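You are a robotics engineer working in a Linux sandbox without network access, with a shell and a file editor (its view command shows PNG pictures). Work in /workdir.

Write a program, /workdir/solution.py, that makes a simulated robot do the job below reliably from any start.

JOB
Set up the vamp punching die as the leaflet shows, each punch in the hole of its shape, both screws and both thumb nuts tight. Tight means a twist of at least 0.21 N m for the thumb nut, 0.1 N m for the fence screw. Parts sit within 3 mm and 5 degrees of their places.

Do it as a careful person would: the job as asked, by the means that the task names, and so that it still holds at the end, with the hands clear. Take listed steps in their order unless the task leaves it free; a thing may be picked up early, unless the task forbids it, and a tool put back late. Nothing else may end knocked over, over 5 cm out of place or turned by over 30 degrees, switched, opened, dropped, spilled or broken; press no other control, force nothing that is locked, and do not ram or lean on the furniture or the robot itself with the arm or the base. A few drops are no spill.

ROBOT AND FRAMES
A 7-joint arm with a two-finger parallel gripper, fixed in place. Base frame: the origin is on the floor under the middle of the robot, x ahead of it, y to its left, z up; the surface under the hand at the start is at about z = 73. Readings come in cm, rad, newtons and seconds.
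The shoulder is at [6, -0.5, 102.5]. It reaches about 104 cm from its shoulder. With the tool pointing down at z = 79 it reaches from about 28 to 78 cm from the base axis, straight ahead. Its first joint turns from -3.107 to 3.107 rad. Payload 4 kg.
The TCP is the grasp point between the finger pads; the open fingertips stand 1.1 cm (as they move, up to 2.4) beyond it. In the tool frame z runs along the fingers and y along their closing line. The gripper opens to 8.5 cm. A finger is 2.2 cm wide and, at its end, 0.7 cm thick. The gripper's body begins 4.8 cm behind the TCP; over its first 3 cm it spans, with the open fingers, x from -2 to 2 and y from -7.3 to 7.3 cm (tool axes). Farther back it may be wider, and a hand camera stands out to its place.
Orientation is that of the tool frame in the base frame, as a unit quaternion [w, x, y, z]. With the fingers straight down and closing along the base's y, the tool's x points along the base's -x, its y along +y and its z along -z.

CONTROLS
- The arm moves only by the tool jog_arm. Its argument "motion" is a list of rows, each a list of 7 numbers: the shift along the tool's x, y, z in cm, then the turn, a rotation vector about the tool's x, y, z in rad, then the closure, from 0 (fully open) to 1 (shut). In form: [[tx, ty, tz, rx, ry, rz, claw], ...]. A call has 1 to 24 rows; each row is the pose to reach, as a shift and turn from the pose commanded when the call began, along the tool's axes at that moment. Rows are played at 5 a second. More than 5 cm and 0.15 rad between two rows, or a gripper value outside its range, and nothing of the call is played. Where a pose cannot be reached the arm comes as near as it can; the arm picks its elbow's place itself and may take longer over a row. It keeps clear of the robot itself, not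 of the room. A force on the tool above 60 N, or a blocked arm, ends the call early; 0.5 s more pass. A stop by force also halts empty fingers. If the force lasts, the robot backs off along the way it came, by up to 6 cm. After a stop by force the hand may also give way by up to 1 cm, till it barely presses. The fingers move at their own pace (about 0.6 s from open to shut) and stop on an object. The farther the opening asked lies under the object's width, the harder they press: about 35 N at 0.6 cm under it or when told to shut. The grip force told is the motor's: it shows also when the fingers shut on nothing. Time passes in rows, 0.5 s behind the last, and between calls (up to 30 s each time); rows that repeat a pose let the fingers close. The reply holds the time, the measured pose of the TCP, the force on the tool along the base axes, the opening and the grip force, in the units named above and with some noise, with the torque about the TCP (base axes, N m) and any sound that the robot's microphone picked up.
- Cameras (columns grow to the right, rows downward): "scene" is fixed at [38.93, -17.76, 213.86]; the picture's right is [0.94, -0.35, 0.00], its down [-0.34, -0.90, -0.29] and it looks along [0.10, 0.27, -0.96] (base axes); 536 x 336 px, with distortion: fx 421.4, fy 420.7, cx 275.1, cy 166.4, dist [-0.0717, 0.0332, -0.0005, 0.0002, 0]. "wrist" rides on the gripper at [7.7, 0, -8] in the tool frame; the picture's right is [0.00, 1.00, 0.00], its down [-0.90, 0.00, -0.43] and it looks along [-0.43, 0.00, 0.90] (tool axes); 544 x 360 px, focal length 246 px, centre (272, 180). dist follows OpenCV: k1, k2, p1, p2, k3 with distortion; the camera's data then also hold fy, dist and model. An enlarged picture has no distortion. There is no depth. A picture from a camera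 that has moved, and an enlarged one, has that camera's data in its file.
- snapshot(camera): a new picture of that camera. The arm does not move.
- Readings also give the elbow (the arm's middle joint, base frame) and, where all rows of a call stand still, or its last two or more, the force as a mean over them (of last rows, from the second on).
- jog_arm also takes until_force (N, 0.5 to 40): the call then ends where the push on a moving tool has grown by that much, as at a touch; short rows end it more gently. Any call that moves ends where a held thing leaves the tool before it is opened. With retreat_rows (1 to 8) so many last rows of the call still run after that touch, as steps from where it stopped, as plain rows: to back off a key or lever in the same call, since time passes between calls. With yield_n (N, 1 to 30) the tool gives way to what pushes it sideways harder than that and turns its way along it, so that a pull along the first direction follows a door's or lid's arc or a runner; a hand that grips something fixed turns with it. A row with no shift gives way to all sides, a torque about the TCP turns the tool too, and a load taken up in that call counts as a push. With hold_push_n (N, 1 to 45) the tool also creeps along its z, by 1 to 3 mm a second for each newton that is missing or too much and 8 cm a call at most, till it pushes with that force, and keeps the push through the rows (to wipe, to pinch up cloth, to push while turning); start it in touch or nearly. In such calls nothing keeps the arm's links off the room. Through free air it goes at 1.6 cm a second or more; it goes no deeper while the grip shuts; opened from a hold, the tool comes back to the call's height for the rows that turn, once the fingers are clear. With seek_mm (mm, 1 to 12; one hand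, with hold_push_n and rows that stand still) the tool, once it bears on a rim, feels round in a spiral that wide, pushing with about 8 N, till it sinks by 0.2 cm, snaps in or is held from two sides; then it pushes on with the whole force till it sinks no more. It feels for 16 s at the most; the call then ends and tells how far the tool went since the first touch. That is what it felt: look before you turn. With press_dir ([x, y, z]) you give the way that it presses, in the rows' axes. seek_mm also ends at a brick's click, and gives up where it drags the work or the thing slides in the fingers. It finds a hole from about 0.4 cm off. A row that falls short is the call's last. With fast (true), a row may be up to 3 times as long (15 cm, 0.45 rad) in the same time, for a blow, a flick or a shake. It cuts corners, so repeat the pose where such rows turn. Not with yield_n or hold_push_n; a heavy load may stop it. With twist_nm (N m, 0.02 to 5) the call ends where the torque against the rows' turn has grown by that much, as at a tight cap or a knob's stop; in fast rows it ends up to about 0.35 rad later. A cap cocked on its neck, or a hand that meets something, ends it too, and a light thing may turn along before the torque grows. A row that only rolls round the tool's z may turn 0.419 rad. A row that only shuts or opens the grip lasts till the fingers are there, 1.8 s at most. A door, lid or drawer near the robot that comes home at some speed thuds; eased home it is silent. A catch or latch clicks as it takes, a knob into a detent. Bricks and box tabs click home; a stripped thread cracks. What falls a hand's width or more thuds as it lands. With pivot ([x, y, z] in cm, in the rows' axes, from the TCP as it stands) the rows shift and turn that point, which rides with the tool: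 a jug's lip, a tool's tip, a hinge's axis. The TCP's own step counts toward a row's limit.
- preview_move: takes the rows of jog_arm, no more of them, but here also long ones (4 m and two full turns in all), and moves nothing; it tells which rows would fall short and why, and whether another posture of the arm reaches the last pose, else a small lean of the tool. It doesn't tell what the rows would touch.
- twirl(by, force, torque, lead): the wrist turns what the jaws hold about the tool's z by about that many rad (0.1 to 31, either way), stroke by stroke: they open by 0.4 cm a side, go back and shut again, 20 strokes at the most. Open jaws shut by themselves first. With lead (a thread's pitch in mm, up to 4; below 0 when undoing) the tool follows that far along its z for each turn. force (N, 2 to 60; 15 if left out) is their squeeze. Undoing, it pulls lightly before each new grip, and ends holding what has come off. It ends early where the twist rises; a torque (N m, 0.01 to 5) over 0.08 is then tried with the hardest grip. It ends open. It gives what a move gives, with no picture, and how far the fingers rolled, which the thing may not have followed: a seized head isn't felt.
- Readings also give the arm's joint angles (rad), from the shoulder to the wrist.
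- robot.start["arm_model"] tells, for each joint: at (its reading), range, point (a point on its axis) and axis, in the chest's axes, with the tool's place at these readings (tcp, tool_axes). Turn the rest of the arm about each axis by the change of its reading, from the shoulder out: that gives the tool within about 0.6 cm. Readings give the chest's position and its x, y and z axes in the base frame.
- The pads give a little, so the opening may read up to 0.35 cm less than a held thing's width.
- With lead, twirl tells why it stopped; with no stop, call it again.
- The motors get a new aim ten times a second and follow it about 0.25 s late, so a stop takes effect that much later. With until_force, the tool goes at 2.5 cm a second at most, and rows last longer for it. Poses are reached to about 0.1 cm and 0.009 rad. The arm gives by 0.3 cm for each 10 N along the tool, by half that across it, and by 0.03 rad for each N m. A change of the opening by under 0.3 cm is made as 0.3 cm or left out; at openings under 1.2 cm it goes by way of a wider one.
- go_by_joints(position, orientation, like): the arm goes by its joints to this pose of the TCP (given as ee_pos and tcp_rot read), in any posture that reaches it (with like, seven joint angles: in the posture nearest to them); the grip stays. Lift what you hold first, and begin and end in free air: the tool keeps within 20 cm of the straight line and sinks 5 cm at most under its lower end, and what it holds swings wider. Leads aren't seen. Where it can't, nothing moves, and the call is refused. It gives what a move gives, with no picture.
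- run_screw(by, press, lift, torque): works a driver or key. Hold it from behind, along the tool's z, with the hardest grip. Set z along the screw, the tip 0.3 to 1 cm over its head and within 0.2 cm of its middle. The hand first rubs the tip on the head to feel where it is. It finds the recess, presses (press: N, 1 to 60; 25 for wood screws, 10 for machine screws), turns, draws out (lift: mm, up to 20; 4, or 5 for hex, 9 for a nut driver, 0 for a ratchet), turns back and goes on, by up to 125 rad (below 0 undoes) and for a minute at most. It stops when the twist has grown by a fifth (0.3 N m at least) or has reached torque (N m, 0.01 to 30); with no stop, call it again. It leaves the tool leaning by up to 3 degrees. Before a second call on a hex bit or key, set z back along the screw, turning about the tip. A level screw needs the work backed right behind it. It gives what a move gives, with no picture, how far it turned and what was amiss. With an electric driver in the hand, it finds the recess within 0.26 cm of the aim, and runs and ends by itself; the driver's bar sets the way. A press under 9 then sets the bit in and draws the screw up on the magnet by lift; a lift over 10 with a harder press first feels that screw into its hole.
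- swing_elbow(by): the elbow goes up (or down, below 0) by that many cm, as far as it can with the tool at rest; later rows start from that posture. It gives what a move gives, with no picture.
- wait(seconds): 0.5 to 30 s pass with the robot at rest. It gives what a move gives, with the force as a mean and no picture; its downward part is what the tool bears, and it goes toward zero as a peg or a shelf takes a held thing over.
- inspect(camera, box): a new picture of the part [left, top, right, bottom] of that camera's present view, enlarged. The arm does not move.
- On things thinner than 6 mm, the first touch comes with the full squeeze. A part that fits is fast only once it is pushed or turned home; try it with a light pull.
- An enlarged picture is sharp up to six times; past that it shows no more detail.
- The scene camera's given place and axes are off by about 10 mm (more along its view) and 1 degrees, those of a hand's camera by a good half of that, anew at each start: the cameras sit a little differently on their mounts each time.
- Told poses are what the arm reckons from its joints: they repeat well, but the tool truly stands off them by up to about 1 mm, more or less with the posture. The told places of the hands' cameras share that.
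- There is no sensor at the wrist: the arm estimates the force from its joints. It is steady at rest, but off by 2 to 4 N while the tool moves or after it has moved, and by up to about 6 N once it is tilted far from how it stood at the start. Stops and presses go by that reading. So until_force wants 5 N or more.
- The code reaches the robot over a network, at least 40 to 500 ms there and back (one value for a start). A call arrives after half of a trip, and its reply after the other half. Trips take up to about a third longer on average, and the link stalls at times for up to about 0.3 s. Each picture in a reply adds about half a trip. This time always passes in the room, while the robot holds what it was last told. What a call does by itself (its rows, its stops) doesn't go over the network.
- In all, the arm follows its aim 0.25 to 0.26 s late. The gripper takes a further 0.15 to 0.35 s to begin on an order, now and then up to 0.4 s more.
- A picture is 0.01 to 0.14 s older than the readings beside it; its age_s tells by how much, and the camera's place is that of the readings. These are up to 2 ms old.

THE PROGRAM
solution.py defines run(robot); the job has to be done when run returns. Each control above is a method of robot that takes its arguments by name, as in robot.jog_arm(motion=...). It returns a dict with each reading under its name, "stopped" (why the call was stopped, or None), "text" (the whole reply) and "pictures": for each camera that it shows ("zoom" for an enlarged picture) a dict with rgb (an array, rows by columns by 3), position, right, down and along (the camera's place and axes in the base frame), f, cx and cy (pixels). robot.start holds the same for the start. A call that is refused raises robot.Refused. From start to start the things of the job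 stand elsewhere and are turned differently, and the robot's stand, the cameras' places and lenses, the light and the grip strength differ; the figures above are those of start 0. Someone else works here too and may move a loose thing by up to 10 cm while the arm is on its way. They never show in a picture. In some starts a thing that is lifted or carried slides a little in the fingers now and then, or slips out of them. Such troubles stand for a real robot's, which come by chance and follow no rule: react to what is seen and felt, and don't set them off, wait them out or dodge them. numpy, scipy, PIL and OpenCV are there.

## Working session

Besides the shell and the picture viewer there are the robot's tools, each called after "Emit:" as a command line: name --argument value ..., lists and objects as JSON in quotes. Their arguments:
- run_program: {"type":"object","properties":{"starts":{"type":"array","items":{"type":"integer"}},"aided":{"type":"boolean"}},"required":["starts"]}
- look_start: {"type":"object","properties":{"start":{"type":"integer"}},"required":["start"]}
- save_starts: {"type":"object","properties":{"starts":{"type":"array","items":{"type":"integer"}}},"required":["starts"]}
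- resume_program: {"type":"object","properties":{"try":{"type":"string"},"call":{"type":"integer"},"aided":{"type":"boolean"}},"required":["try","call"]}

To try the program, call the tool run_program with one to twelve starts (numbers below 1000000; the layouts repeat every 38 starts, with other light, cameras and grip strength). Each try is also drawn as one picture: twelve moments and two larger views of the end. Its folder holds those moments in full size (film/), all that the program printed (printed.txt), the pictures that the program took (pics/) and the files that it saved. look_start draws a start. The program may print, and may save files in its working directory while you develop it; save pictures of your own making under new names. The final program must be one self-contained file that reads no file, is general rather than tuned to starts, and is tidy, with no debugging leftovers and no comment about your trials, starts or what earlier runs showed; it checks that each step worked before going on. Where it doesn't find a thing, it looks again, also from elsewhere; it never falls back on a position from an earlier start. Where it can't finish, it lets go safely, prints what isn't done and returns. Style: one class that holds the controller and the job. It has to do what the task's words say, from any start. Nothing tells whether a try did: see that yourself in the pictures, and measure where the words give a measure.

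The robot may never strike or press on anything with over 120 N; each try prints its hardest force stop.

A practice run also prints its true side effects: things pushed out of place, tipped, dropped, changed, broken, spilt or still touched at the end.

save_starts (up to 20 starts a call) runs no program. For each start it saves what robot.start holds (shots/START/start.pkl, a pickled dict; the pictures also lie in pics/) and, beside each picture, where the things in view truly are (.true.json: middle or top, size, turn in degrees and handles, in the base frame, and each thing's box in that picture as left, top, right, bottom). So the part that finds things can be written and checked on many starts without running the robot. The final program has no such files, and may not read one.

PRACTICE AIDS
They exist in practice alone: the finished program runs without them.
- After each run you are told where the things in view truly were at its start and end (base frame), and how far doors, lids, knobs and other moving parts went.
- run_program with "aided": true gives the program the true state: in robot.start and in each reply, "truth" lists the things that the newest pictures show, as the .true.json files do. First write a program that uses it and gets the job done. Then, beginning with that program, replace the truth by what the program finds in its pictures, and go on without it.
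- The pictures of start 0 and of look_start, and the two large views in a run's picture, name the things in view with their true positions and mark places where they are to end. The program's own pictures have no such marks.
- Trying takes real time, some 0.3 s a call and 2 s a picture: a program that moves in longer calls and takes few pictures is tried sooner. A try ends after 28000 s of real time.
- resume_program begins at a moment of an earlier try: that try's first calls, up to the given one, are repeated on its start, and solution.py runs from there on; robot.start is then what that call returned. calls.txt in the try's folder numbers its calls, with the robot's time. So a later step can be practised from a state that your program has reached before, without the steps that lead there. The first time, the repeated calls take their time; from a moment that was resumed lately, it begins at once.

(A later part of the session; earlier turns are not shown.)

```bash
cd /workdir; cat src/a_geom.py src/b_vision.py
```

```text
"""Sets up the vamp punching die as its leaflet shows.

Lengths are in cm, angles in rad, poses are 4x4 matrices. The die's frame has its origin on the
board under the middle of the base, x along the base, y away from the fence and z up.
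"""
from functools import lru_cache
from itertools import product
from types import SimpleNamespace as Record

import cv2
import numpy as np
from numpy.linalg import inv, norm
from scipy import ndimage
from scipy.spatial.transform import Rotation

X, Y, Z = np.eye(3)
deg = np.radians


def changed(record, **fields):
    return Record(**{**vars(record), **fields})


# ---------------------------------------------------------------- poses

def pose(shift=(0, 0, 0), turn=(0, 0, 0)):
    """The pose with this position and rotation vector."""
    result = np.eye(4)
    result[:3, :3] = cv2.Rodrigues(np.array(turn, float))[0]
    result[:3, 3] = shift
    return result


def nudged(place, shift=(0, 0, 0), turn=(0, 0, 0)):
    """The pose turned about its own origin and shifted, both along the outer axes."""
    result = pose(turn=turn) @ place
    result[:3, 3] = place[:3, 3] + shift
    return result


def carry(place, points):
    return np.asarray(points, float) @ place[:3, :3].T + place[:3, 3]


def turn_of(place):
    return Rotation.from_matrix(place[:3, :3]).as_rotvec()


def unit(vector):
    return vector / np.maximum(norm(vector, axis=-1, keepdims=True), 1e-9)


def turn_onto(a, b):
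    """The shortest turn that takes direction a to direction b."""
    axis = np.cross(a, b)
    return unit(axis) * np.arctan2(norm(axis), a @ b)


def wrap(angle):
    return (angle + np.pi) % (2 * np.pi) - np.pi


def circle_of(count):
    return np.arange(count) * 2 * np.pi / count


# ---------------------------------------------------------------- shapes

def disc(diameter, x=0, y=0, corners=24):
    angles = circle_of(corners)
    return np.c_[np.cos(angles), np.sin(angles)] * diameter / 2 + (x, y)


def oblong(length, width, x=0, y=0, rounding=0):
    corners = np.array([(1, 1), (-1, 1), (-1, -1), (1, -1)]) * (length / 2 - rounding, width / 2 - rounding)
    if rounding:
        angles = (np.arange(4)[:, None] + np.linspace(0, 1, 4)).ravel() * np.pi / 2
        corners = np.repeat(corners, 4, axis=0) + rounding * np.c_[np.cos(angles), np.sin(angles)]
    return corners + (x, y)


def diamond(side, x=0, y=0):
    return disc(side * 2 ** 0.5, x, y, corners=4)


def shape(*prisms, spacing=0.2, colour=None, painted=1):
    """A body of convex prisms (outline, bottom, top, holes...): its edge samples and bounding planes.

    A sample holds its point, the edge's direction and the normals of the two faces that meet there.
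    So many prisms as are painted, from the first on, have the colour.
    """
    samples, hulls, corners, ends = [], [], [], []

    def add_edge(start, end, face_a, face_b):
        count = max(1, round(norm(end - start) / spacing))
        for share in (np.arange(count) + 0.5) / count:
            samples.append([start + share * (end - start), unit(end - start), face_a, face_b])

    for outline, bottom, top, *holes in prisms:
        ring = np.c_[outline, np.zeros(len(outline))]
        following = np.roll(ring, -1, axis=0)
        sides = unit(np.cross(following - ring, Z))
        for i, side in enumerate(sides):
            add_edge(ring[i] + bottom * Z, ring[i] + top * Z, sides[i - 1], side)
        for height, face in ((bottom, -Z), (top, Z)):
            for start, end, side in zip(ring, following, sides):
                add_edge(start + height * Z, end + height * Z, side, face)
            for hole in holes:
                for start, end in zip(hole, np.roll(hole, -1, axis=0)):
                    add_edge(np.r_[start, height], np.r_[end, height], face, face)
        hulls.append(np.r_[np.c_[sides, -(sides * ring).sum(1)], [[0, 0, 1, -top], [0, 0, -1, bottom]]])
        corners.append(np.r_[ring + bottom * Z, ring + top * Z])
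        ends.append(len(samples))
    points, along, face_a, face_b = np.array(samples).transpose(1, 0, 2)
    bend = (face_a * face_b).sum(1)
    low, high = points.min(0), points.max(0)
    return Record(points=points, along=along, face_a=face_a, face_b=face_b, sharp=(bend < 0.5) | (bend > 0.9999),
                  colour=colour, painted=np.arange(len(points)) < ends[:painted][-1], hulls=hulls, corners=corners,
                  middle=(low + high) / 2, radius=norm(high - low) / 2, top=high[2])


def hidden(points, eye, body):
    """Which points the body hides from the eye, all in the body's frame."""
    result = np.zeros(len(points), bool)
    for planes in body.hulls:
        start = points @ planes[:, :3].T + planes[:, 3] + 0.02
        slope = (eye - points) @ planes[:, :3].T
        crossing = -start / np.where(abs(slope) < 1e-9, 1e-9, slope)
        enter = np.where(slope < 0, crossing, 0).max(1).clip(0)
        result |= enter < np.where(slope >= 0, crossing, 1).min(1)
    return result


def facing_edges(body, eye):
    """The numbers of the body's edge samples that the eye (in its frame) sees, and which are on its outline."""
    sight = eye - body.points
    a, b = (sight * body.face_a).sum(1) > 0, (sight * body.face_b).sum(1) > 0
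    seen = np.flatnonzero((a ^ b) | (body.sharp & a))
    if len(body.hulls) > 1:
        seen = seen[~hidden(body.points[seen], eye, body)]
    return seen, (a ^ b)[seen]


# ---------------------------------------------------------------- pictures

def project(view, points):
    """The pixels of points that are given in the camera's frame."""
    return points[..., :2] / np.maximum(points[..., 2:], 0.1) * view.f + view.centre


def sample(image, pixels):
    rows = pixels.reshape(len(pixels), -1, 2).astype(np.float32)
    values = cv2.remap(image, rows, None, cv2.INTER_LINEAR, borderMode=cv2.BORDER_REPLICATE)
    return values.reshape(pixels.shape[:-1] + image.shape[2:])


def tones(view):
    """The picture on a logarithmic scale, where an edge is as strong in the shade as in the light."""
    return cv2.GaussianBlur(np.log(view.rgb + np.float32(30)), (0, 0), 0.8)


def contour(view, body, place):
    """The body's visible edge samples: points (its frame), pixels, outward normals, and which bound its colour.

    The body's place and those of the view's blockers (body, place) are given in the camera's frame.
    """
    seen, outline = facing_edges(body, inv(place)[:3, 3])
    points = carry(place, body.points[seen])
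    pixels = project(view, points)
    along, outward = (project(view, points + 0.01 * way[seen] @ place[:3, :3].T) - pixels
                      for way in (body.along, body.face_a + body.face_b))
    normals = unit(along) @ [[0, 1], [-1, 0]]
    normals[(normals * outward).sum(1) < 0] *= -1
    keep = (pixels > 4).all(1) & (pixels < np.array(view.rgb.shape[1::-1]) - 5).all(1)
    keep &= norm(along, axis=1) * points[:, 2] / view.f > 0.002
    sight = unit(carry(place, body.middle))
    for blocker, spot in view.blockers:
        middle = carry(spot, blocker.middle)
        if norm(middle - (middle @ sight) * sight) < blocker.radius + body.radius:
            back = inv(spot)
            keep[keep] = ~hidden(carry(back, points[keep]), back[:3, 3], blocker)
    return body.points[seen][keep], pixels[keep], normals[keep], (outline & body.painted[seen])[keep]


def nearest_edges(image, pixels, normals, reach):
    """How far along each normal the likeliest edge lies, and how clear it is (0 to 1)."""
    steps = np.arange(-np.ceil(reach) - 2, np.ceil(reach) + 3)
    lines = pixels[:, None] + steps[:, None] * normals[:, None]
    aside = normals[:, None] @ [[0, 1], [-1, 0]]
    left, middle, right = (sample(image, lines + k * aside) for k in (-1, 0, 1))
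    band = (left + middle + right) / 3
    across = norm(band[:, 2:] - band[:, :-2], axis=2)
    lengthwise = norm(right - left, axis=2)[:, 1:-1]
    clear = (across - lengthwise).clip(0)
    clear = (clear / (across + 0.12))[:, 1:-1]
    before, here, after = across[:, :-2], across[:, 1:-1], across[:, 2:]
    steps = steps[2:-2]
    clear = clear * ((here >= before) & (here > after))
    best = np.arange(len(pixels)), (clear * np.exp(-(steps / reach) ** 2)).argmax(1)
    fraction = (after - before)[best] / np.maximum(2 * (2 * here - before - after)[best], 1e-6)
    return steps[best[1]] + fraction.clip(-0.5, 0.5), clear[best]


def align(sightings, spread, reaches):
    """Finds the figures that bring bodies onto their edges in pictures.

    A sighting is (view, body, place), where place(figures) is the body's pose in the camera's frame.
    The figures are expected within spread of zero; reaches are the search ranges (cm) of the rounds.
    Returns the figures and, for each sighting, how well its visible samples lie on edges and their number.
    """
    spread = np.array(spread, float)
    figures = np.zeros(len(spread))
    images = [tones(view) for view, *_ in sightings]
    for reach in (*reaches, 0):
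        matches, support = [], []
        for image, (view, body, place) in zip(images, sightings):
            spot = place(figures)
            points, pixels, normals, _ = contour(view, body, spot)
            if len(points) < 4:
                support.append((0, 0))
                continue
            scale = view.f / norm(carry(spot, body.middle))
            span = max(2.0, max(reach, 0.04) * scale)
            offsets, clear = nearest_edges(image, pixels, normals, span)
            support.append(((clear * np.exp(-(offsets / span) ** 2)).mean(), len(points)))
            slopes = [((project(view, carry(place(figures + step), points)) - pixels) * normals).sum(1) / 1e-3
                      for step in np.diag(spread * 1e-3)] if reach else []
            matches.append((np.transpose(slopes), offsets, clear, np.full(len(points), span)))
        if not reach or not matches:
            break
        slopes, offsets, clear, span = (np.concatenate(column) for column in zip(*matches))
        step = np.zeros(len(spread))
        for _ in range(4):
            weights = clear / span ** 2 / (1 + (3 * (offsets - slopes @ step) / span) ** 2)
            step = np.linalg.solve(slopes.T * weights @ slopes + np.eye(len(spread)),
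                                   slopes.T * weights @ offsets - figures / spread)
        figures = figures + step * spread
    return figures, np.reshape(support, (-1, 2)).T


def edge_field(image, blur):
    """Thin edges as their doubled direction times their clearness, spread over blur pixels."""
    gx, gy = (cv2.Sobel(image, cv2.CV_32F, *order, scale=0.25) for order in ((1, 0), (0, 1)))
    cos, sin, power = ((a * b).sum(2) for a, b in ((gx - gy, gx + gy), (2 * gx, gy), (np.hypot(gx, gy),) * 2))
    strength = np.sqrt(power)
    angle = np.arctan2(sin, cos) / 2
    grid = np.dstack(np.meshgrid(*map(np.arange, image.shape[1::-1])))
    step = np.dstack([np.cos(angle), np.sin(angle)])
    ridge = (strength >= sample(strength, grid + step)) & (strength > sample(strength, grid - step))
    field = np.dstack([cos, sin]) * (ridge / (power + 0.15 ** 2))[..., None]
    return cv2.GaussianBlur(field.astype(np.float32), (0, 0), blur) * blur * 2.5


def doubled(normals):
    return np.c_[normals[:, 0] ** 2 - normals[:, 1] ** 2, 2 * normals[:, 0] * normals[:, 1]]


def grid_of(step, *reaches):
    """Shifts a step apart, up to the given reach along each axis."""
    return np.array(list(product(*[step * np.arange(-round(r / step), round(r / step) + 1) for r in reaches])))


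def colour_field(view, colour, blur):
    """Which way this colour fades in the picture, spread over blur pixels; 1 where it ends at once."""
    image = cv2.GaussianBlur(np.float32(tint(view, colour)), (0, 0), blur)
    return np.dstack([cv2.Sobel(image, cv2.CV_32F, *order, scale=-0.31 * blur) for order in ((1, 0), (0, 1))])


def slide(views, body, places, shifts, blur):
    """Rates how well the body lies on edges at each of the places, moved by each of that place's shifts."""
    total, count = np.zeros(np.shape(shifts)[:2]), np.zeros((len(places), 1))
    for view in views:
        back = inv(view.eye)
        width = max(1, blur * view.scale)
        field = edge_field(tones(view), width)
        if body.colour:
            field = np.dstack([field, colour_field(view, body.colour, width)])
        for i, place in enumerate(places):
            points, _, normals, bounding = contour(view, body, back @ place)
            if len(points):
                pattern = np.c_[doubled(normals), normals * bounding[:, None] / max(bounding.mean(), 0.3)]
                moved = carry(back @ place, points) + (shifts[i] @ back[:3, :3].T)[:, None]
                total[i] += (sample(field, project(view, moved)) * pattern[:, :field.shape[2]]).sum((1, 2))
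                count[i] += len(points)
    return total / (count + 10)


def standing_out(views, body, place):
    """How much more of its colour the views show just inside the body's outline than just outside (up to 1)."""
    steps = []
    for view in views:
        _, pixels, normals, bounding = contour(view, body, inv(view.eye) @ place)
        if bounding.any():
            lines = pixels[bounding, None] + view.scale * np.array([-0.2, -0.1, 0.15, 0.3])[:, None] * normals[bounding, None]
            steps.extend(sample(tint(view, body.colour), lines) @ [0.5, 0.5, -0.5, -0.5])
    return np.sum(steps) / (len(steps) + 10)


def best_pose(views, body, places, shifts, blur, costs=0):
    scores = slide(views, body, places, [shifts] * len(places), blur) - costs
    place, shift = np.unravel_index(scores.argmax(), scores.shape)
    return nudged(places[place], shifts[shift])


def plan_view(view, image, plane, size, cell):
    """The image as it falls on a plane, in cells from the plane's origin on."""
    onto = (inv(view.eye) @ plane)[:3, [0, 1, 3]] * (cell, cell, 1)
    lens = np.array([[view.f, 0, view.centre[0]], [0, view.f, view.centre[1]], [0, 0, 1]])
    return cv2.warpPerspective(image, lens @ onto, size, flags=cv2.INTER_LINEAR | cv2.WARP_INVERSE_MAP)


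def amid(views, bodies):
    """The views, with these bodies (body, place) as blockers too."""
    return [changed(view, blockers=view.blockers + [(body, inv(view.eye) @ place) for body, place in bodies])
            for view in views]


def open_pixels(view):
    """1 where no blocker is in the picture."""
    mask = np.ones(view.rgb.shape[:2], np.float32)
    for body, place in view.blockers:
        for corners in body.corners:
            cv2.fillConvexPoly(mask, cv2.convexHull(project(view, carry(place, corners)).astype(np.int32)), 0)
    return mask


def plan_edges(views, plane, extent, cell):
    """The edges that the views agree on in a plane."""
    size = tuple(2 * int(length / cell) for length in extent)
    field, cover = np.zeros((size[1], size[0], 2), np.float32), np.zeros(size[::-1], np.float32)
    for view in views:
        image, valid = (plan_view(view, layer, plane, size, cell / 2) for layer in (tones(view), open_pixels(view)))
        valid = cv2.erode(valid, np.ones((7, 7))) > 0.99
        field += edge_field(image, 1.6) * valid[..., None]
        cover += valid
    field = cv2.resize(field / (cover + 0.3)[..., None], None, fx=0.5, fy=0.5, interpolation=cv2.INTER_AREA)
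    return Record(field=field, plane=plane @ pose((cell / 4, cell / 4, 0)), cell=cell)


def outline_matches(edges, sort):
    """Places of a flat thing whose top face lies in the plane of these edges, the likeliest first."""
    body, height = sort.body, sort.grip[1]
    rim = (abs(body.points[:, 2] - height) < 1e-6) & (body.face_b[:, 2] > 0.5)
    points, normals = body.points[rim] / edges.cell, np.cross(body.along[rim], Z)
    half = int(norm(points[:, :2], axis=1).max()) + 2
    field = np.pad(edges.field, ((half, half), (half, half), (0, 0)))
    best, best_angle = np.zeros((2, *edges.field.shape[:2]))
    for angle in np.arange(0, np.pi * (2 if sort.turns == 1 else 1), 1.5 / half):
        turn = pose(turn=Z * angle)
        x, y = np.round(carry(turn, points)[:, :2] + half).astype(int).T
        pattern = np.zeros((2 * half + 1, 2 * half + 1, 2), np.float32)
        np.add.at(pattern, (y, x), doubled(carry(turn, normals)) / len(points))
        score = cv2.matchTemplate(field, pattern, cv2.TM_CCORR)
        best_angle[score > best] = angle
        best = np.maximum(best, score)
    peaks = np.argwhere(best == ndimage.maximum_filter(best, 7))
    return [edges.plane @ pose((x * edges.cell, y * edges.cell, -height), Z * (best_angle[y, x] + half_turn))
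            for y, x in peaks[np.argsort(-best[tuple(peaks.T)])[:60]]
            for half_turn in ((0, np.pi) if sort.turns == 1 else (0,))]


def refine(views, body, place, spread, reaches):
    """Moves the body onto its edges, by about spread (shift, turn about its middle) along the outer axes.

    Returns how well the views bear it out (its support, 0 to 1) and its place.
    """
    centred = place @ pose(body.middle)

    def moved(figures):
        return nudged(centred, figures[:3], figures[3:]) @ pose(-body.middle)

    sightings = [(view, body, lambda figures, back=inv(view.eye): back @ moved(figures)) for view in views]
    figures, (support, count) = align(sightings, np.maximum(spread, 1e-4), reaches)
    support = support @ count / max(count.sum() + 10, 0.25 * len(body.points))
    if body.colour:
        support = 0.8 * support + 0.55 * standing_out(views, body, moved(figures))
    return support, moved(figures)


def best_of(fits):
    return max(fits, key=lambda fit: fit[0])


def cut_out(view, point, radius):
    """The part of a view round this point, or None if the point is not in it."""
    seen = carry(inv(view.eye), point)
    middle, size = project(view, seen), np.array(view.rgb.shape[1::-1])
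    border = 0.8 * view.f / seen[2]
    if (middle < border).any() or (middle > size - border).any():
        return None
    half = radius * view.f / seen[2] + 8
    left, top = (middle - half).clip(0).astype(int)
    right, bottom = (middle + half).astype(int)
    return changed(view, rgb=view.rgb[top:bottom, left:right], centre=view.centre - (left, top))


def cut_outs(views, point, radius):
    return [part for part in (cut_out(view, point, radius) for view in views) if part]


HUES = {'red': (15, 18, 0.12, 0.45), 'bronze': (47, 14, 0.3, 0.55), 'gold': (77, 14, 0.35, 0.75),
        'green': (137, 18, 0.22, 0.5), 'blue': (215, 35, 0.04, 0.3)}


def tint(view, colour):
    """How much each pixel looks like this colour, from 0 to 1."""
    red, green, blue = cv2.split(tones(view))
    purity, hue = cv2.cartToPolar(red - green, green - blue)
    if colour in ('grey', 'black'):
        step = max(1, round(view.scale * (0.35 if colour == 'grey' else 0.8)))
        usual_purity, usual_tone = (cv2.resize(ndimage.median_filter(layer[step // 2::step, step // 2::step], 9), layer.shape[::-1])
                                    for layer in (purity, green))
        paler = (usual_purity - purity) / (0.5 * usual_purity + 0.04)
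        darker = (usual_tone - green) / 0.3
        if colour == 'grey':
            return (paler.clip(-1, 1) + 0.5 * abs(darker).clip(0, 1) - 0.15).clip(0, 1)
        return (1.4 - purity / (0.7 * usual_purity + 0.03)).clip(0, 1) * (darker + 0.7).clip(0.25, 1)
    middle, width, weak, strong = HUES[colour]
    return np.exp(-(wrap(hue - deg(middle)) / deg(width)) ** 4) * ((purity - weak) / (strong - weak)).clip(0, 1)


def spots(views, plane, extent, heights, colour, size, cell=0.2):
    """Points above a plane where the views agree on a spot of this colour and size, the clearest first."""
    cells = tuple(int(length / cell) for length in extent)
    total, cover = np.zeros((2, len(heights), cells[1], cells[0]), np.float32)
    for view in views:
        free = cv2.erode(open_pixels(view), np.ones((5, 5)))
        layers = np.dstack([cv2.GaussianBlur(tint(view, colour) * free, (0, 0), 1.2), free])
        for i, height in enumerate(heights):
            flat = plan_view(view, layers, plane @ pose(Z * height), cells, cell)
            total[i] += flat[..., 0]
            cover[i] += flat[..., 1]
    mean = total / np.maximum(cover, 2.5)
    mean = np.array([cv2.GaussianBlur(layer, (0, 0), 0.25 * size / cell) - cv2.GaussianBlur(layer, (0, 0), size / cell)
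                     for layer in mean ** 1.5])
    peaks = np.argwhere((mean == ndimage.maximum_filter(mean, (3, 5, 5))) & (mean > 0.015))
    peaks = peaks[np.argsort(-mean[tuple(peaks.T)])]
    return carry(plane, np.c_[peaks[:, 2] * cell, peaks[:, 1] * cell, heights[peaks[:, 0]]])
```

```bash
cd /workdir; cat src/c_1parts.py src/c_search.py src/d_arm.py
```

```text
# ---------------------------------------------------------------- the die's parts

def kind(name, *prisms, count=1, turns=0, flips=False, colour=None, lying=90, sure=0.38, drop=0.0, give=0.0,
         thread=None):
    """A sort of thing, best held by its first prism. It looks the same after 1/turns of a turn (0: any turn).

    Small parts have a colour and lie at an angle (degrees) when they fall over. From a support of sure on, a match
    in the pictures is trusted. A part is let go by drop over its seat, and a grip squashes it by give.
    """
    body = shape(*prisms, spacing=0.14 if colour else 0.3, colour=colour, painted=len(prisms) if thread else 1)
    outline, bottom, top = prisms[0][:3]
    balance = np.average([corners.mean(0) for corners in body.corners], axis=0,
                         weights=[cv2.contourArea(np.float32(prism[0])) * (prism[2] - prism[1]) for prism in prisms])
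    return Record(name=name, body=body, bulk=body, count=count, turns=turns, flips=flips, colour=colour, drop=drop,
                  give=give, thread=thread, sure=sure, lying=deg(lying), prisms=prisms, outline=outline,
                  grip=(bottom, top), balance=balance, spot=body.middle if colour == 'grey' else Z * (bottom + top) / 2)


def both(outline, x, y=0):
    return [outline + (-x, y), outline + (x, y)]


def punch(name, shank, head, count, turns, colour, drop=0.6):
    return kind(name, (head, 2.3, 3.7), (shank, 0.25, 2.3), (shank * 0.6, 0, 0.25),
                count=count, turns=turns, colour=colour, drop=drop)


POST_HOLES = both(disc(1.1), 8.4)
BASE = kind('base', (oblong(20.4, 10, rounding=0.58), 0, 1.6, *both(disc(0.58), 4.5, -3.7)),
            *[(post, 1.6, 6.6) for post in both(disc(1), 8.4, 1.5)],
            *[(thread, 6.6, 8.55) for thread in both(disc(0.8), 8.4, 1.5)],
            *[(dowel, 1.6, 2.3) for dowel in both(disc(0.5), 5.9, 1.5)], turns=1)
FENCE = kind('fence', (oblong(12.4, 1.8, rounding=0.2), 0, 1, *both(disc(0.68), 4.5)), turns=2)
PAD = kind('pad', (oblong(13.8, 4.6, rounding=0.4), 0, 1, *both(disc(0.7), 5.9)), turns=2)
GUIDE = kind('guide plate', (oblong(19.8, 5.6, rounding=0.5), 0, 1, *POST_HOLES, *both(disc(0.9), 4.6, 1.3),
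                             *both(diamond(0.8), 1.5, 1.3), *both(oblong(1.3, 0.6), 3.1, -1.3), disc(1.2, 0, -1.3)),
             turns=1)
STRIKE = kind('strike plate', (oblong(19.8, 4.4, rounding=0.5), 0, 0.8, *POST_HOLES), (disc(2.6), 0.8, 2.4), turns=2)
SCREW = kind('screw', (disc(1.1), 1.77, 2.17), (disc(0.56), 0.1, 1.77), (disc(0.35), 0, 0.1),
             count=2, colour='grey', lying=82, drop=0.5, thread=Record(lead=1, length=0.57, torque=0.16))
SPRING = kind('spring', (disc(2.4), 0, 2.4, disc(1.1)), count=2, flips=True, colour='red', drop=0.1, give=0.5)
BUSH = kind('bush', (disc(1.9), 0, 1.4, disc(1.1)), count=2, flips=True, colour='bronze', drop=0.1)
NUT = kind('thumb nut', (disc(3), 0.5, 1.6, disc(0.8)), (disc(1.8), 0, 0.5),
           count=2, colour='black', drop=-0.2, thread=Record(lead=1.25, length=1.2, torque=0.33))
LARGE = punch('large punch', disc(1.1), disc(1.7), 1, 0, 'red')
SLOT = punch('slot punch', oblong(1.2, 0.5), oblong(1.7, 1.2), 2, 2, 'blue', drop=1)
DIAMOND = punch('diamond punch', oblong(0.7, 0.7), oblong(1.2, 1.2), 2, 4, 'green')
ROUND = punch('round punch', disc(0.8), disc(1.4), 2, 0, 'gold')
RACK = kind('rack', (oblong(18.4, 8.4, rounding=0.4), 0, 1.2, disc(0.9, -4.8, 2.5), diamond(0.8, 0, 2.5),
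                     oblong(1.3, 0.6, 4.8, 2.5), oblong(1.3, 0.6, -7.2, -2.5), disc(1.2, -2.4, -2.5),
                     disc(0.9, 2.4, -2.5), diamond(0.8, 7.2, -2.5)), turns=1)
BLOCK = kind('screw block', (oblong(8, 2.65, rounding=0.3), 0, 1.2, *both(disc(0.6), 2.2)), turns=2)
DRIVER = kind('screwdriver', (oblong(10.4, 3.1, -4.45, rounding=1.1), 1.1, 1.5), (oblong(10, 0.6, 5.75), 1.1, 1.5),
              turns=1, sure=0.25)
DRIVER.bulk = shape((oblong(11.2, 3.7, -4.45), 0, 3.4), (oblong(10.5, 1, 5.75), 0, 2), spacing=99)
BOARD = shape((oblong(88.8, 38.8, 0, -4), -0.9, 0), (oblong(88.8, 1.5, 0, 14.65), 0, 1.2), spacing=1)
FLOOR = shape((oblong(130, 9, 0, -29.7), -1, -0.9), spacing=99)
LEAFLET = shape((oblong(41.8, 30.4, 0, 15.2), -0.1, 0), spacing=1)
STAND = shape((oblong(43, 32, 0, 15.2), -3, 0.5), spacing=99)
BACKDROP = shape(*[(oblong(90, 20, 0, 28 + 2.3 * step), 0, 4 + 4 * step) for step in range(7)], spacing=99)
FLAT_SORTS = GUIDE, RACK, STRIKE, PAD, FENCE, BLOCK, DRIVER
SMALL_SORTS = SPRING, LARGE, SLOT, DIAMOND, ROUND, BUSH, NUT, SCREW


def pair(sort, x, y, z, angle=0):
    return [(sort, pose((side * x, y, z), Z * angle)) for side in (-1, 1)]


LEAFLET_STEPS = [
    (FENCE, pose((0, -3.7, 1.6))), *pair(SCREW, 4.5, -3.7, 1.43), (PAD, pose((0, 1.5, 1.6))),
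    *pair(SPRING, 8.4, 1.5, 1.6), (GUIDE, pose((0, 1.5, 4))), *pair(DIAMOND, 1.5, 2.8, 2.7, np.pi / 4),
    *pair(SLOT, 3.1, 0.2, 2.7), (LARGE, pose((0, 0.2, 2.7))), *pair(ROUND, 4.6, 2.8, 2.7),
    *pair(BUSH, 8.4, 1.5, 5), (STRIKE, pose((0, 1.5, 6.4))), *pair(NUT, 8.4, 1.5, 8.3)]
PART_NAMES = {sort.name for sort, _ in LEAFLET_STEPS}


# ---------------------------------------------------------------- heights

CELL = 0.1


def relief(middle, bodies, under=None):
    """A map of how high the bodies (body, place) stand over each cell round the middle, added to another map."""
    corner = under.corner if under else middle[:2] - 55
    heights = under.heights.copy() if under else np.full((1100, 1100), middle[2] - 0.9, np.float32)
    for body, place in bodies:
        for corners, planes in zip(body.corners, body.hulls):
            cells = (carry(place, corners)[:, :2] - corner) / CELL
            window = tuple(slice(*np.clip((low, high + 2), 0, len(heights)).astype(int))
                           for low, high in zip(cells.min(0), cells.max(0)))
            x, y = (axis * CELL + start for axis, start in zip(np.ogrid[window], corner))
            top, bottom = np.inf, -np.inf
            for a, b, c, d in planes @ inv(place):
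                level = -(a * x + b * y + d) / (c if abs(c) > 1e-4 else 1e-4)
                top, bottom = (np.minimum(top, level), bottom) if c >= -1e-4 else (top, np.maximum(bottom, level))
            heights[window] = np.maximum(heights[window], np.where(top >= bottom, top, 0))
    return Record(corner=corner, heights=heights)


def widened(ground, margin):
    """The map with everything on it grown sideways by the margin, or shrunk if that is below zero."""
    size = 2 * round(abs(margin) / CELL) + 1
    grow = cv2.dilate if margin > 0 else cv2.erode
    return Record(corner=ground.corner,
                  heights=grow(ground.heights, cv2.getStructuringElement(cv2.MORPH_ELLIPSE, (size, size))))


def height_at(ground, points):
    cells = ((points[..., :2] - ground.corner) / CELL + 0.5).astype(int).clip(0, len(ground.heights) - 1)
    return ground.heights[cells[..., 0], cells[..., 1]]


def sunk(ground, points):
    """How far the deepest of the points lies under the map's surface."""
    return (height_at(ground, points) - points[..., 2]).max(-1)


# ---------------------------------------------------------------- recognising parts

def attitudes(sort, tilts):
    """Ways that a part may be turned, with its axis at these angles from upright."""
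    result = []
    for tilt in tilts:
        steps = 32 if np.sin(tilt) < 0.1 else 4 if np.sin(tilt) > 0.98 else 16
        spins = circle_of(steps)[:steps // sort.turns] if sort.turns else [0]
        result += [pose(turn=Z * heading) @ pose(turn=Y * tilt) @ pose(turn=Z * spin)
                   for heading in circle_of(max(1, round(24 * np.sin(tilt)))) for spin in spins]
    return result


def unrest(sort, place, ground):
    """How far (cm) a thing at this place is from resting on the ground: afloat, sunk in or off its balance."""
    points = carry(place, sort.body.points)
    depth = sunk(ground, points)
    beside = height_at(ground, points + 0.25 * np.array([X, Y, -X, -Y, 0 * Z])[:, None]).max(0)
    touching = np.float32(points[points[:, 2] + depth < beside + 0.2, :2])
    inside = cv2.pointPolygonTest(cv2.convexHull(touching), carry(place, sort.balance)[:2], True)
    return max(0, abs(depth) - 0.25) + max(0, -inside - 0.2)


def recognise(views, sort, spot, ground):
    """The support and the pose of a small part that rests on the ground near the spot."""
    views = cut_outs(views, spot, 5)
    tilts = [0, 82, 90, 180]
    if np.ptp(height_at(ground, spot + grid_of(0.5, 2.5, 2.5, 0))) > 0.3:
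        tilts += [20, 40, 60, 110]
    places = [pose(spot) @ turn @ pose(-sort.spot) for turn in attitudes(sort, deg(tilts))]
    shifts = np.tile(grid_of(0.16, 0.8, 0.8, 0), (len(places), 1, 1))
    for place, shift in zip(places, shifts):
        shift[:, 2] = sunk(ground, carry(place, sort.body.points[::3]) + shift[:, None])
    scores = slide(views, sort.body, places, shifts, 0.11)
    places = [nudged(place, shift[score.argmax()]) for place, shift, score in zip(places, shifts, scores)]
    scores = scores.max(1) - [0.3 * unrest(sort, place, ground) for place in places]
    fits = []
    for i in np.argsort(-scores)[:5]:
        support, place = refine(views, sort.body, places[i], (0.3, 0.3, 0.1, 0.1, 0.1, 0.2), (0.25, 0.18, 0.12, 0.08))
        fits.append((support * min(1, 0.2 + 0.4 * len(views)) - 0.25 * unrest(sort, place, ground), place))
    return best_of(fits)


def find_small(views, sort, count, area, extent, ground):
    """Likely (support, pose) of small parts of a sort over an area; it goes on till count of them are sure."""
    found = []
    width = np.ptp(sort.outline[:, 0])
    for spot in spots(views, area, extent, np.arange(-0.3, 7, 0.7), sort.colour, width)[:count + 9]:
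        sure = [carry(place, sort.spot) for support, place in found if support > sort.sure]
        if len(sure) >= count + (sort is SCREW):
            break
        if all(norm(other[:2] - spot[:2]) > width / 2 for other in sure):
            found = distinct(sort, found + [recognise(views, sort, spot, ground)])
    return found


def distinct(sort, fits):
    """The fits, best first, less those that are at the place of a better one."""
    kept = []
    for support, place in sorted(fits, key=lambda fit: -fit[0]):
        if all(norm(carry(place, sort.body.middle) - carry(other, sort.body.middle)) > 1 for _, other in kept):
            kept.append((support, place))
    return kept


def find_flat(views, edges_at, sort, ground):
    """The support and the pose of a flat thing, given the edges at each height. It may lie askew on something."""
    fits = []
    for rise in (0, 0.7, 1.4, 2.2, 3.2, 4.5)[:1 if sort is DRIVER else None]:
        places = outline_matches(edges_at(1 + rise), sort)
        if not rise:
            places = [place for place in places if abs(sunk(ground, carry(place, [sort.balance * (1, 1, 0)]))) < 0.7]
        for place in places[:10 if sort.turns == 1 else 6]:
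            seeing = [view for view in views if len(contour(view, sort.body, inv(view.eye) @ place)[0]) > 20]
            tilt = 0.1 * bool(rise)
            fits.append(refine(seeing, sort.body, place, (0.5, 0.5, 0.3, tilt, tilt, 0.05),
                               (0.6, 0.6, 0.4, 0.3, 0.2, 0.15) if rise else (0.4, 0.3, 0.15)))
        if fits and best_of(fits)[0] > sort.sure + 0.08:
            break
    return sorted(fits, key=lambda fit: -fit[0])[:1]


def settled(views, sort, place, ground):
    """The pose put quite upright and down on the ground, if it is about so."""
    upward = place[:3, 2] * np.sign(place[2, 2])
    if upward[2] > np.cos(deg(9)) and np.ptp(sort.outline @ place[2, :2]) < 0.3:
        place = nudged(place @ pose(sort.body.middle), turn=turn_onto(upward, Z)) @ pose(-sort.body.middle)
    depth = sunk(ground, carry(place, sort.body.points))
    return refine(views, sort.body, nudged(place, Z * depth * (abs(depth) < 0.2)), (0.1, 0.1, 0, 0, 0, 0.05), (0.1, 0.08))[1]


def find_in_hand(views, sort, expected, pinch):
    """The support and the pose of a part that may have slid between the pads, or turned round the pinch."""
    angles = deg(np.arange(-8, 9) * (5 if sort.colour else 1.5))
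    places = [pose(pinch, Y * angle) @ pose(-pinch) @ expected for angle in angles]
    shifts = grid_of(0.12, 0.84, 0, 0.84)
    likeliest = best_pose(views, sort.body, places, shifts, 0.07, 0.05 * norm(shifts, axis=1) + 0.1 * abs(angles[:, None]))
    kept, slipped = (refine(views, sort.body, place, (0.1, 0.03, 0.05, 0.01, 0.05, 0.01), (0.15, 0.1, 0.08))
                     for place in (expected, likeliest))
    return slipped if slipped[0] > kept[0] + 0.08 else kept


# ---------------------------------------------------------------- the arm and its hand

SHOULDER, UPPER_ARM, FOREARM, WRIST_TO_TCP = np.array([6, 0, 102.5]), 42.08, 31.44, 30.95
FULL_OPENING = 8.5
PAD_FRAME = np.eye(4)[:, [2, 0, 1, 3]]


def hand(yaw, pitch=0):
    """The hand pointing down with its camera toward yaw, then pitched toward the camera's side."""
    return pose(turn=Z * (yaw + np.pi)) @ pose(turn=Y * (np.pi + pitch))


def tool_at(joints):
    """The tool's pose for joint angles that keep the elbow in the arm's upright plane."""
    q1, q2, _, q4, q5, q6, q7 = joints
    return (pose(SHOULDER, Z * q1) @ pose(turn=Y * q2) @ pose(Z * UPPER_ARM, Y * q4) @ pose(Z * FOREARM, -Z * q5)
            @ pose(turn=Y * q6) @ pose(Z * WRIST_TO_TCP, Z * (np.pi - q7)))


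def postures(tool):
    """The inverses of tool_at, with the wrist bent either way; beyond the arm's reach, the stretched arm's."""
    x, y, z = tool[:3, 3] - WRIST_TO_TCP * tool[:3, 2] - SHOULDER
    bend = (x * x + y * y + z * z - UPPER_ARM ** 2 - FOREARM ** 2) / (2 * UPPER_ARM * FOREARM)
    q1, q4 = np.arctan2(y, x), np.arccos(min(0.98, max(-0.8, bend)))
    q2 = np.arctan2(np.hypot(x, y), z) - np.arctan2(FOREARM * np.sin(q4), UPPER_ARM + FOREARM * np.cos(q4))
    wrist = (pose(turn=Z * q1) @ pose(turn=Y * (q2 + q4))).T @ tool
    return [np.array([q1, q2, 0, q4, -np.arctan2(way * wrist[1, 2], way * wrist[0, 2]), way * np.arccos(min(1, wrist[2, 2])),
                      np.arctan2(way * wrist[2, 1], way * wrist[2, 0])]) for way in (1, -1)]


def awkwardness(joints):
    _, q2, _, q4, q5, q6, q7 = joints
    roll = max(abs(q7), abs(q7 + q5) * (abs(q6) < 0.4))
    spare = np.array([q2 + 0.35, q4 - 0.25, 2.48 - q4, 2.0 - abs(q5), abs(q6) - 0.2, 1.95 - abs(q6), 2.75 - roll])
    return 100 * (spare.min() < 0) + (0.3 - spare).clip(0).sum() + 0.03 * abs(q7) + 0.3 * (q6 < 0)


def joints_for(tool):
    return min(postures(tool), key=awkwardness)


def strain(tool):
    """How awkward the pose is for the arm: 0 when easy, infinite when out of range."""
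    least = min(map(awkwardness, postures(tool)))
    return least if least < 100 else np.inf


def raised(tool, rise):
    """The pose that much higher, or as near to that as the arm gets."""
    if rise <= 0:
        return tool
    joints = joints_for(nudged(tool, Z * rise))
    joints[5] = np.clip(joints[5], -1.97, 1.97)
    return tool_at(joints)


def bearing(point):
    return np.arctan2(point[1] - SHOULDER[1], point[0] - SHOULDER[0])


def tip_reach(opening):
    """How far the fingertips stand beyond the TCP."""
    return np.sqrt(5.9 ** 2 - (opening / 2 - 0.49) ** 2) - 3.4


def pads(opening):
    """The two finger pads with their rubber faces, in PAD_FRAME."""
    middle = tip_reach(opening) - 1.875
    rounded, square = oblong(3.75, 2.2, middle, rounding=0.48), oblong(3.75, 2.2, middle)
    outline = np.r_[rounded[:4], square[1:3], rounded[12:]]
    return shape(*[(outline, *sorted(side * (opening / 2 + np.array(layer))))
                   for side in (-1, 1) for layer in ((0, 0.15), (0.15, 0.66))], spacing=0.13)


def fingers(opening):
    """What the hand hides from its own camera, in the tool's frame."""
    tip = tip_reach(opening)
    return shape(*[(finger, tip - 6, tip + 0.03) for finger in
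                   (oblong(2.26, 1.5, 0, side * (opening / 2 + 0.72)) for side in (-1, 1))],
                 *[(oblong(3, 5, 0, side * (opening / 2 + 2.8)), -9, tip - 3.3) for side in (-1, 1)], spacing=9)


def between(start, end, share):
    return nudged(start, share * (end[:3, 3] - start[:3, 3]), share * turn_of(end @ inv(start)))


def line(start, end, step=4.5):
    """Poses along the straight way, at most step apart."""
    count = int(max(norm(end[:3, 3] - start[:3, 3]) / step, norm(turn_of(end @ inv(start))) / 0.13)) + 1
    return [between(start, end, (i + 1) / count) for i in range(count)]


def swing(start, end, joints, step=4.5):
    """Poses along the way on which all joints turn evenly, from about the given angles on."""
    first = joints + min((wrap(posture - joints) for posture in postures(start)), key=norm)
    last = joints_for(end)
    count = 4
    while True:
        poses = [tool_at(first + (last - first) * i / count) for i in range(count + 1)]
        longest = max(max(norm(b[:3, 3] - a[:3, 3]) / step, norm(turn_of(b @ inv(a))) / 0.14) for a, b in zip(poses, poses[1:]))
        if longest <= 1:
            return line(start, poses[1], step + 0.1) + poses[2:-1] + line(poses[-2], end, step + 0.1)
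        count = int(count * longest) + 1
```

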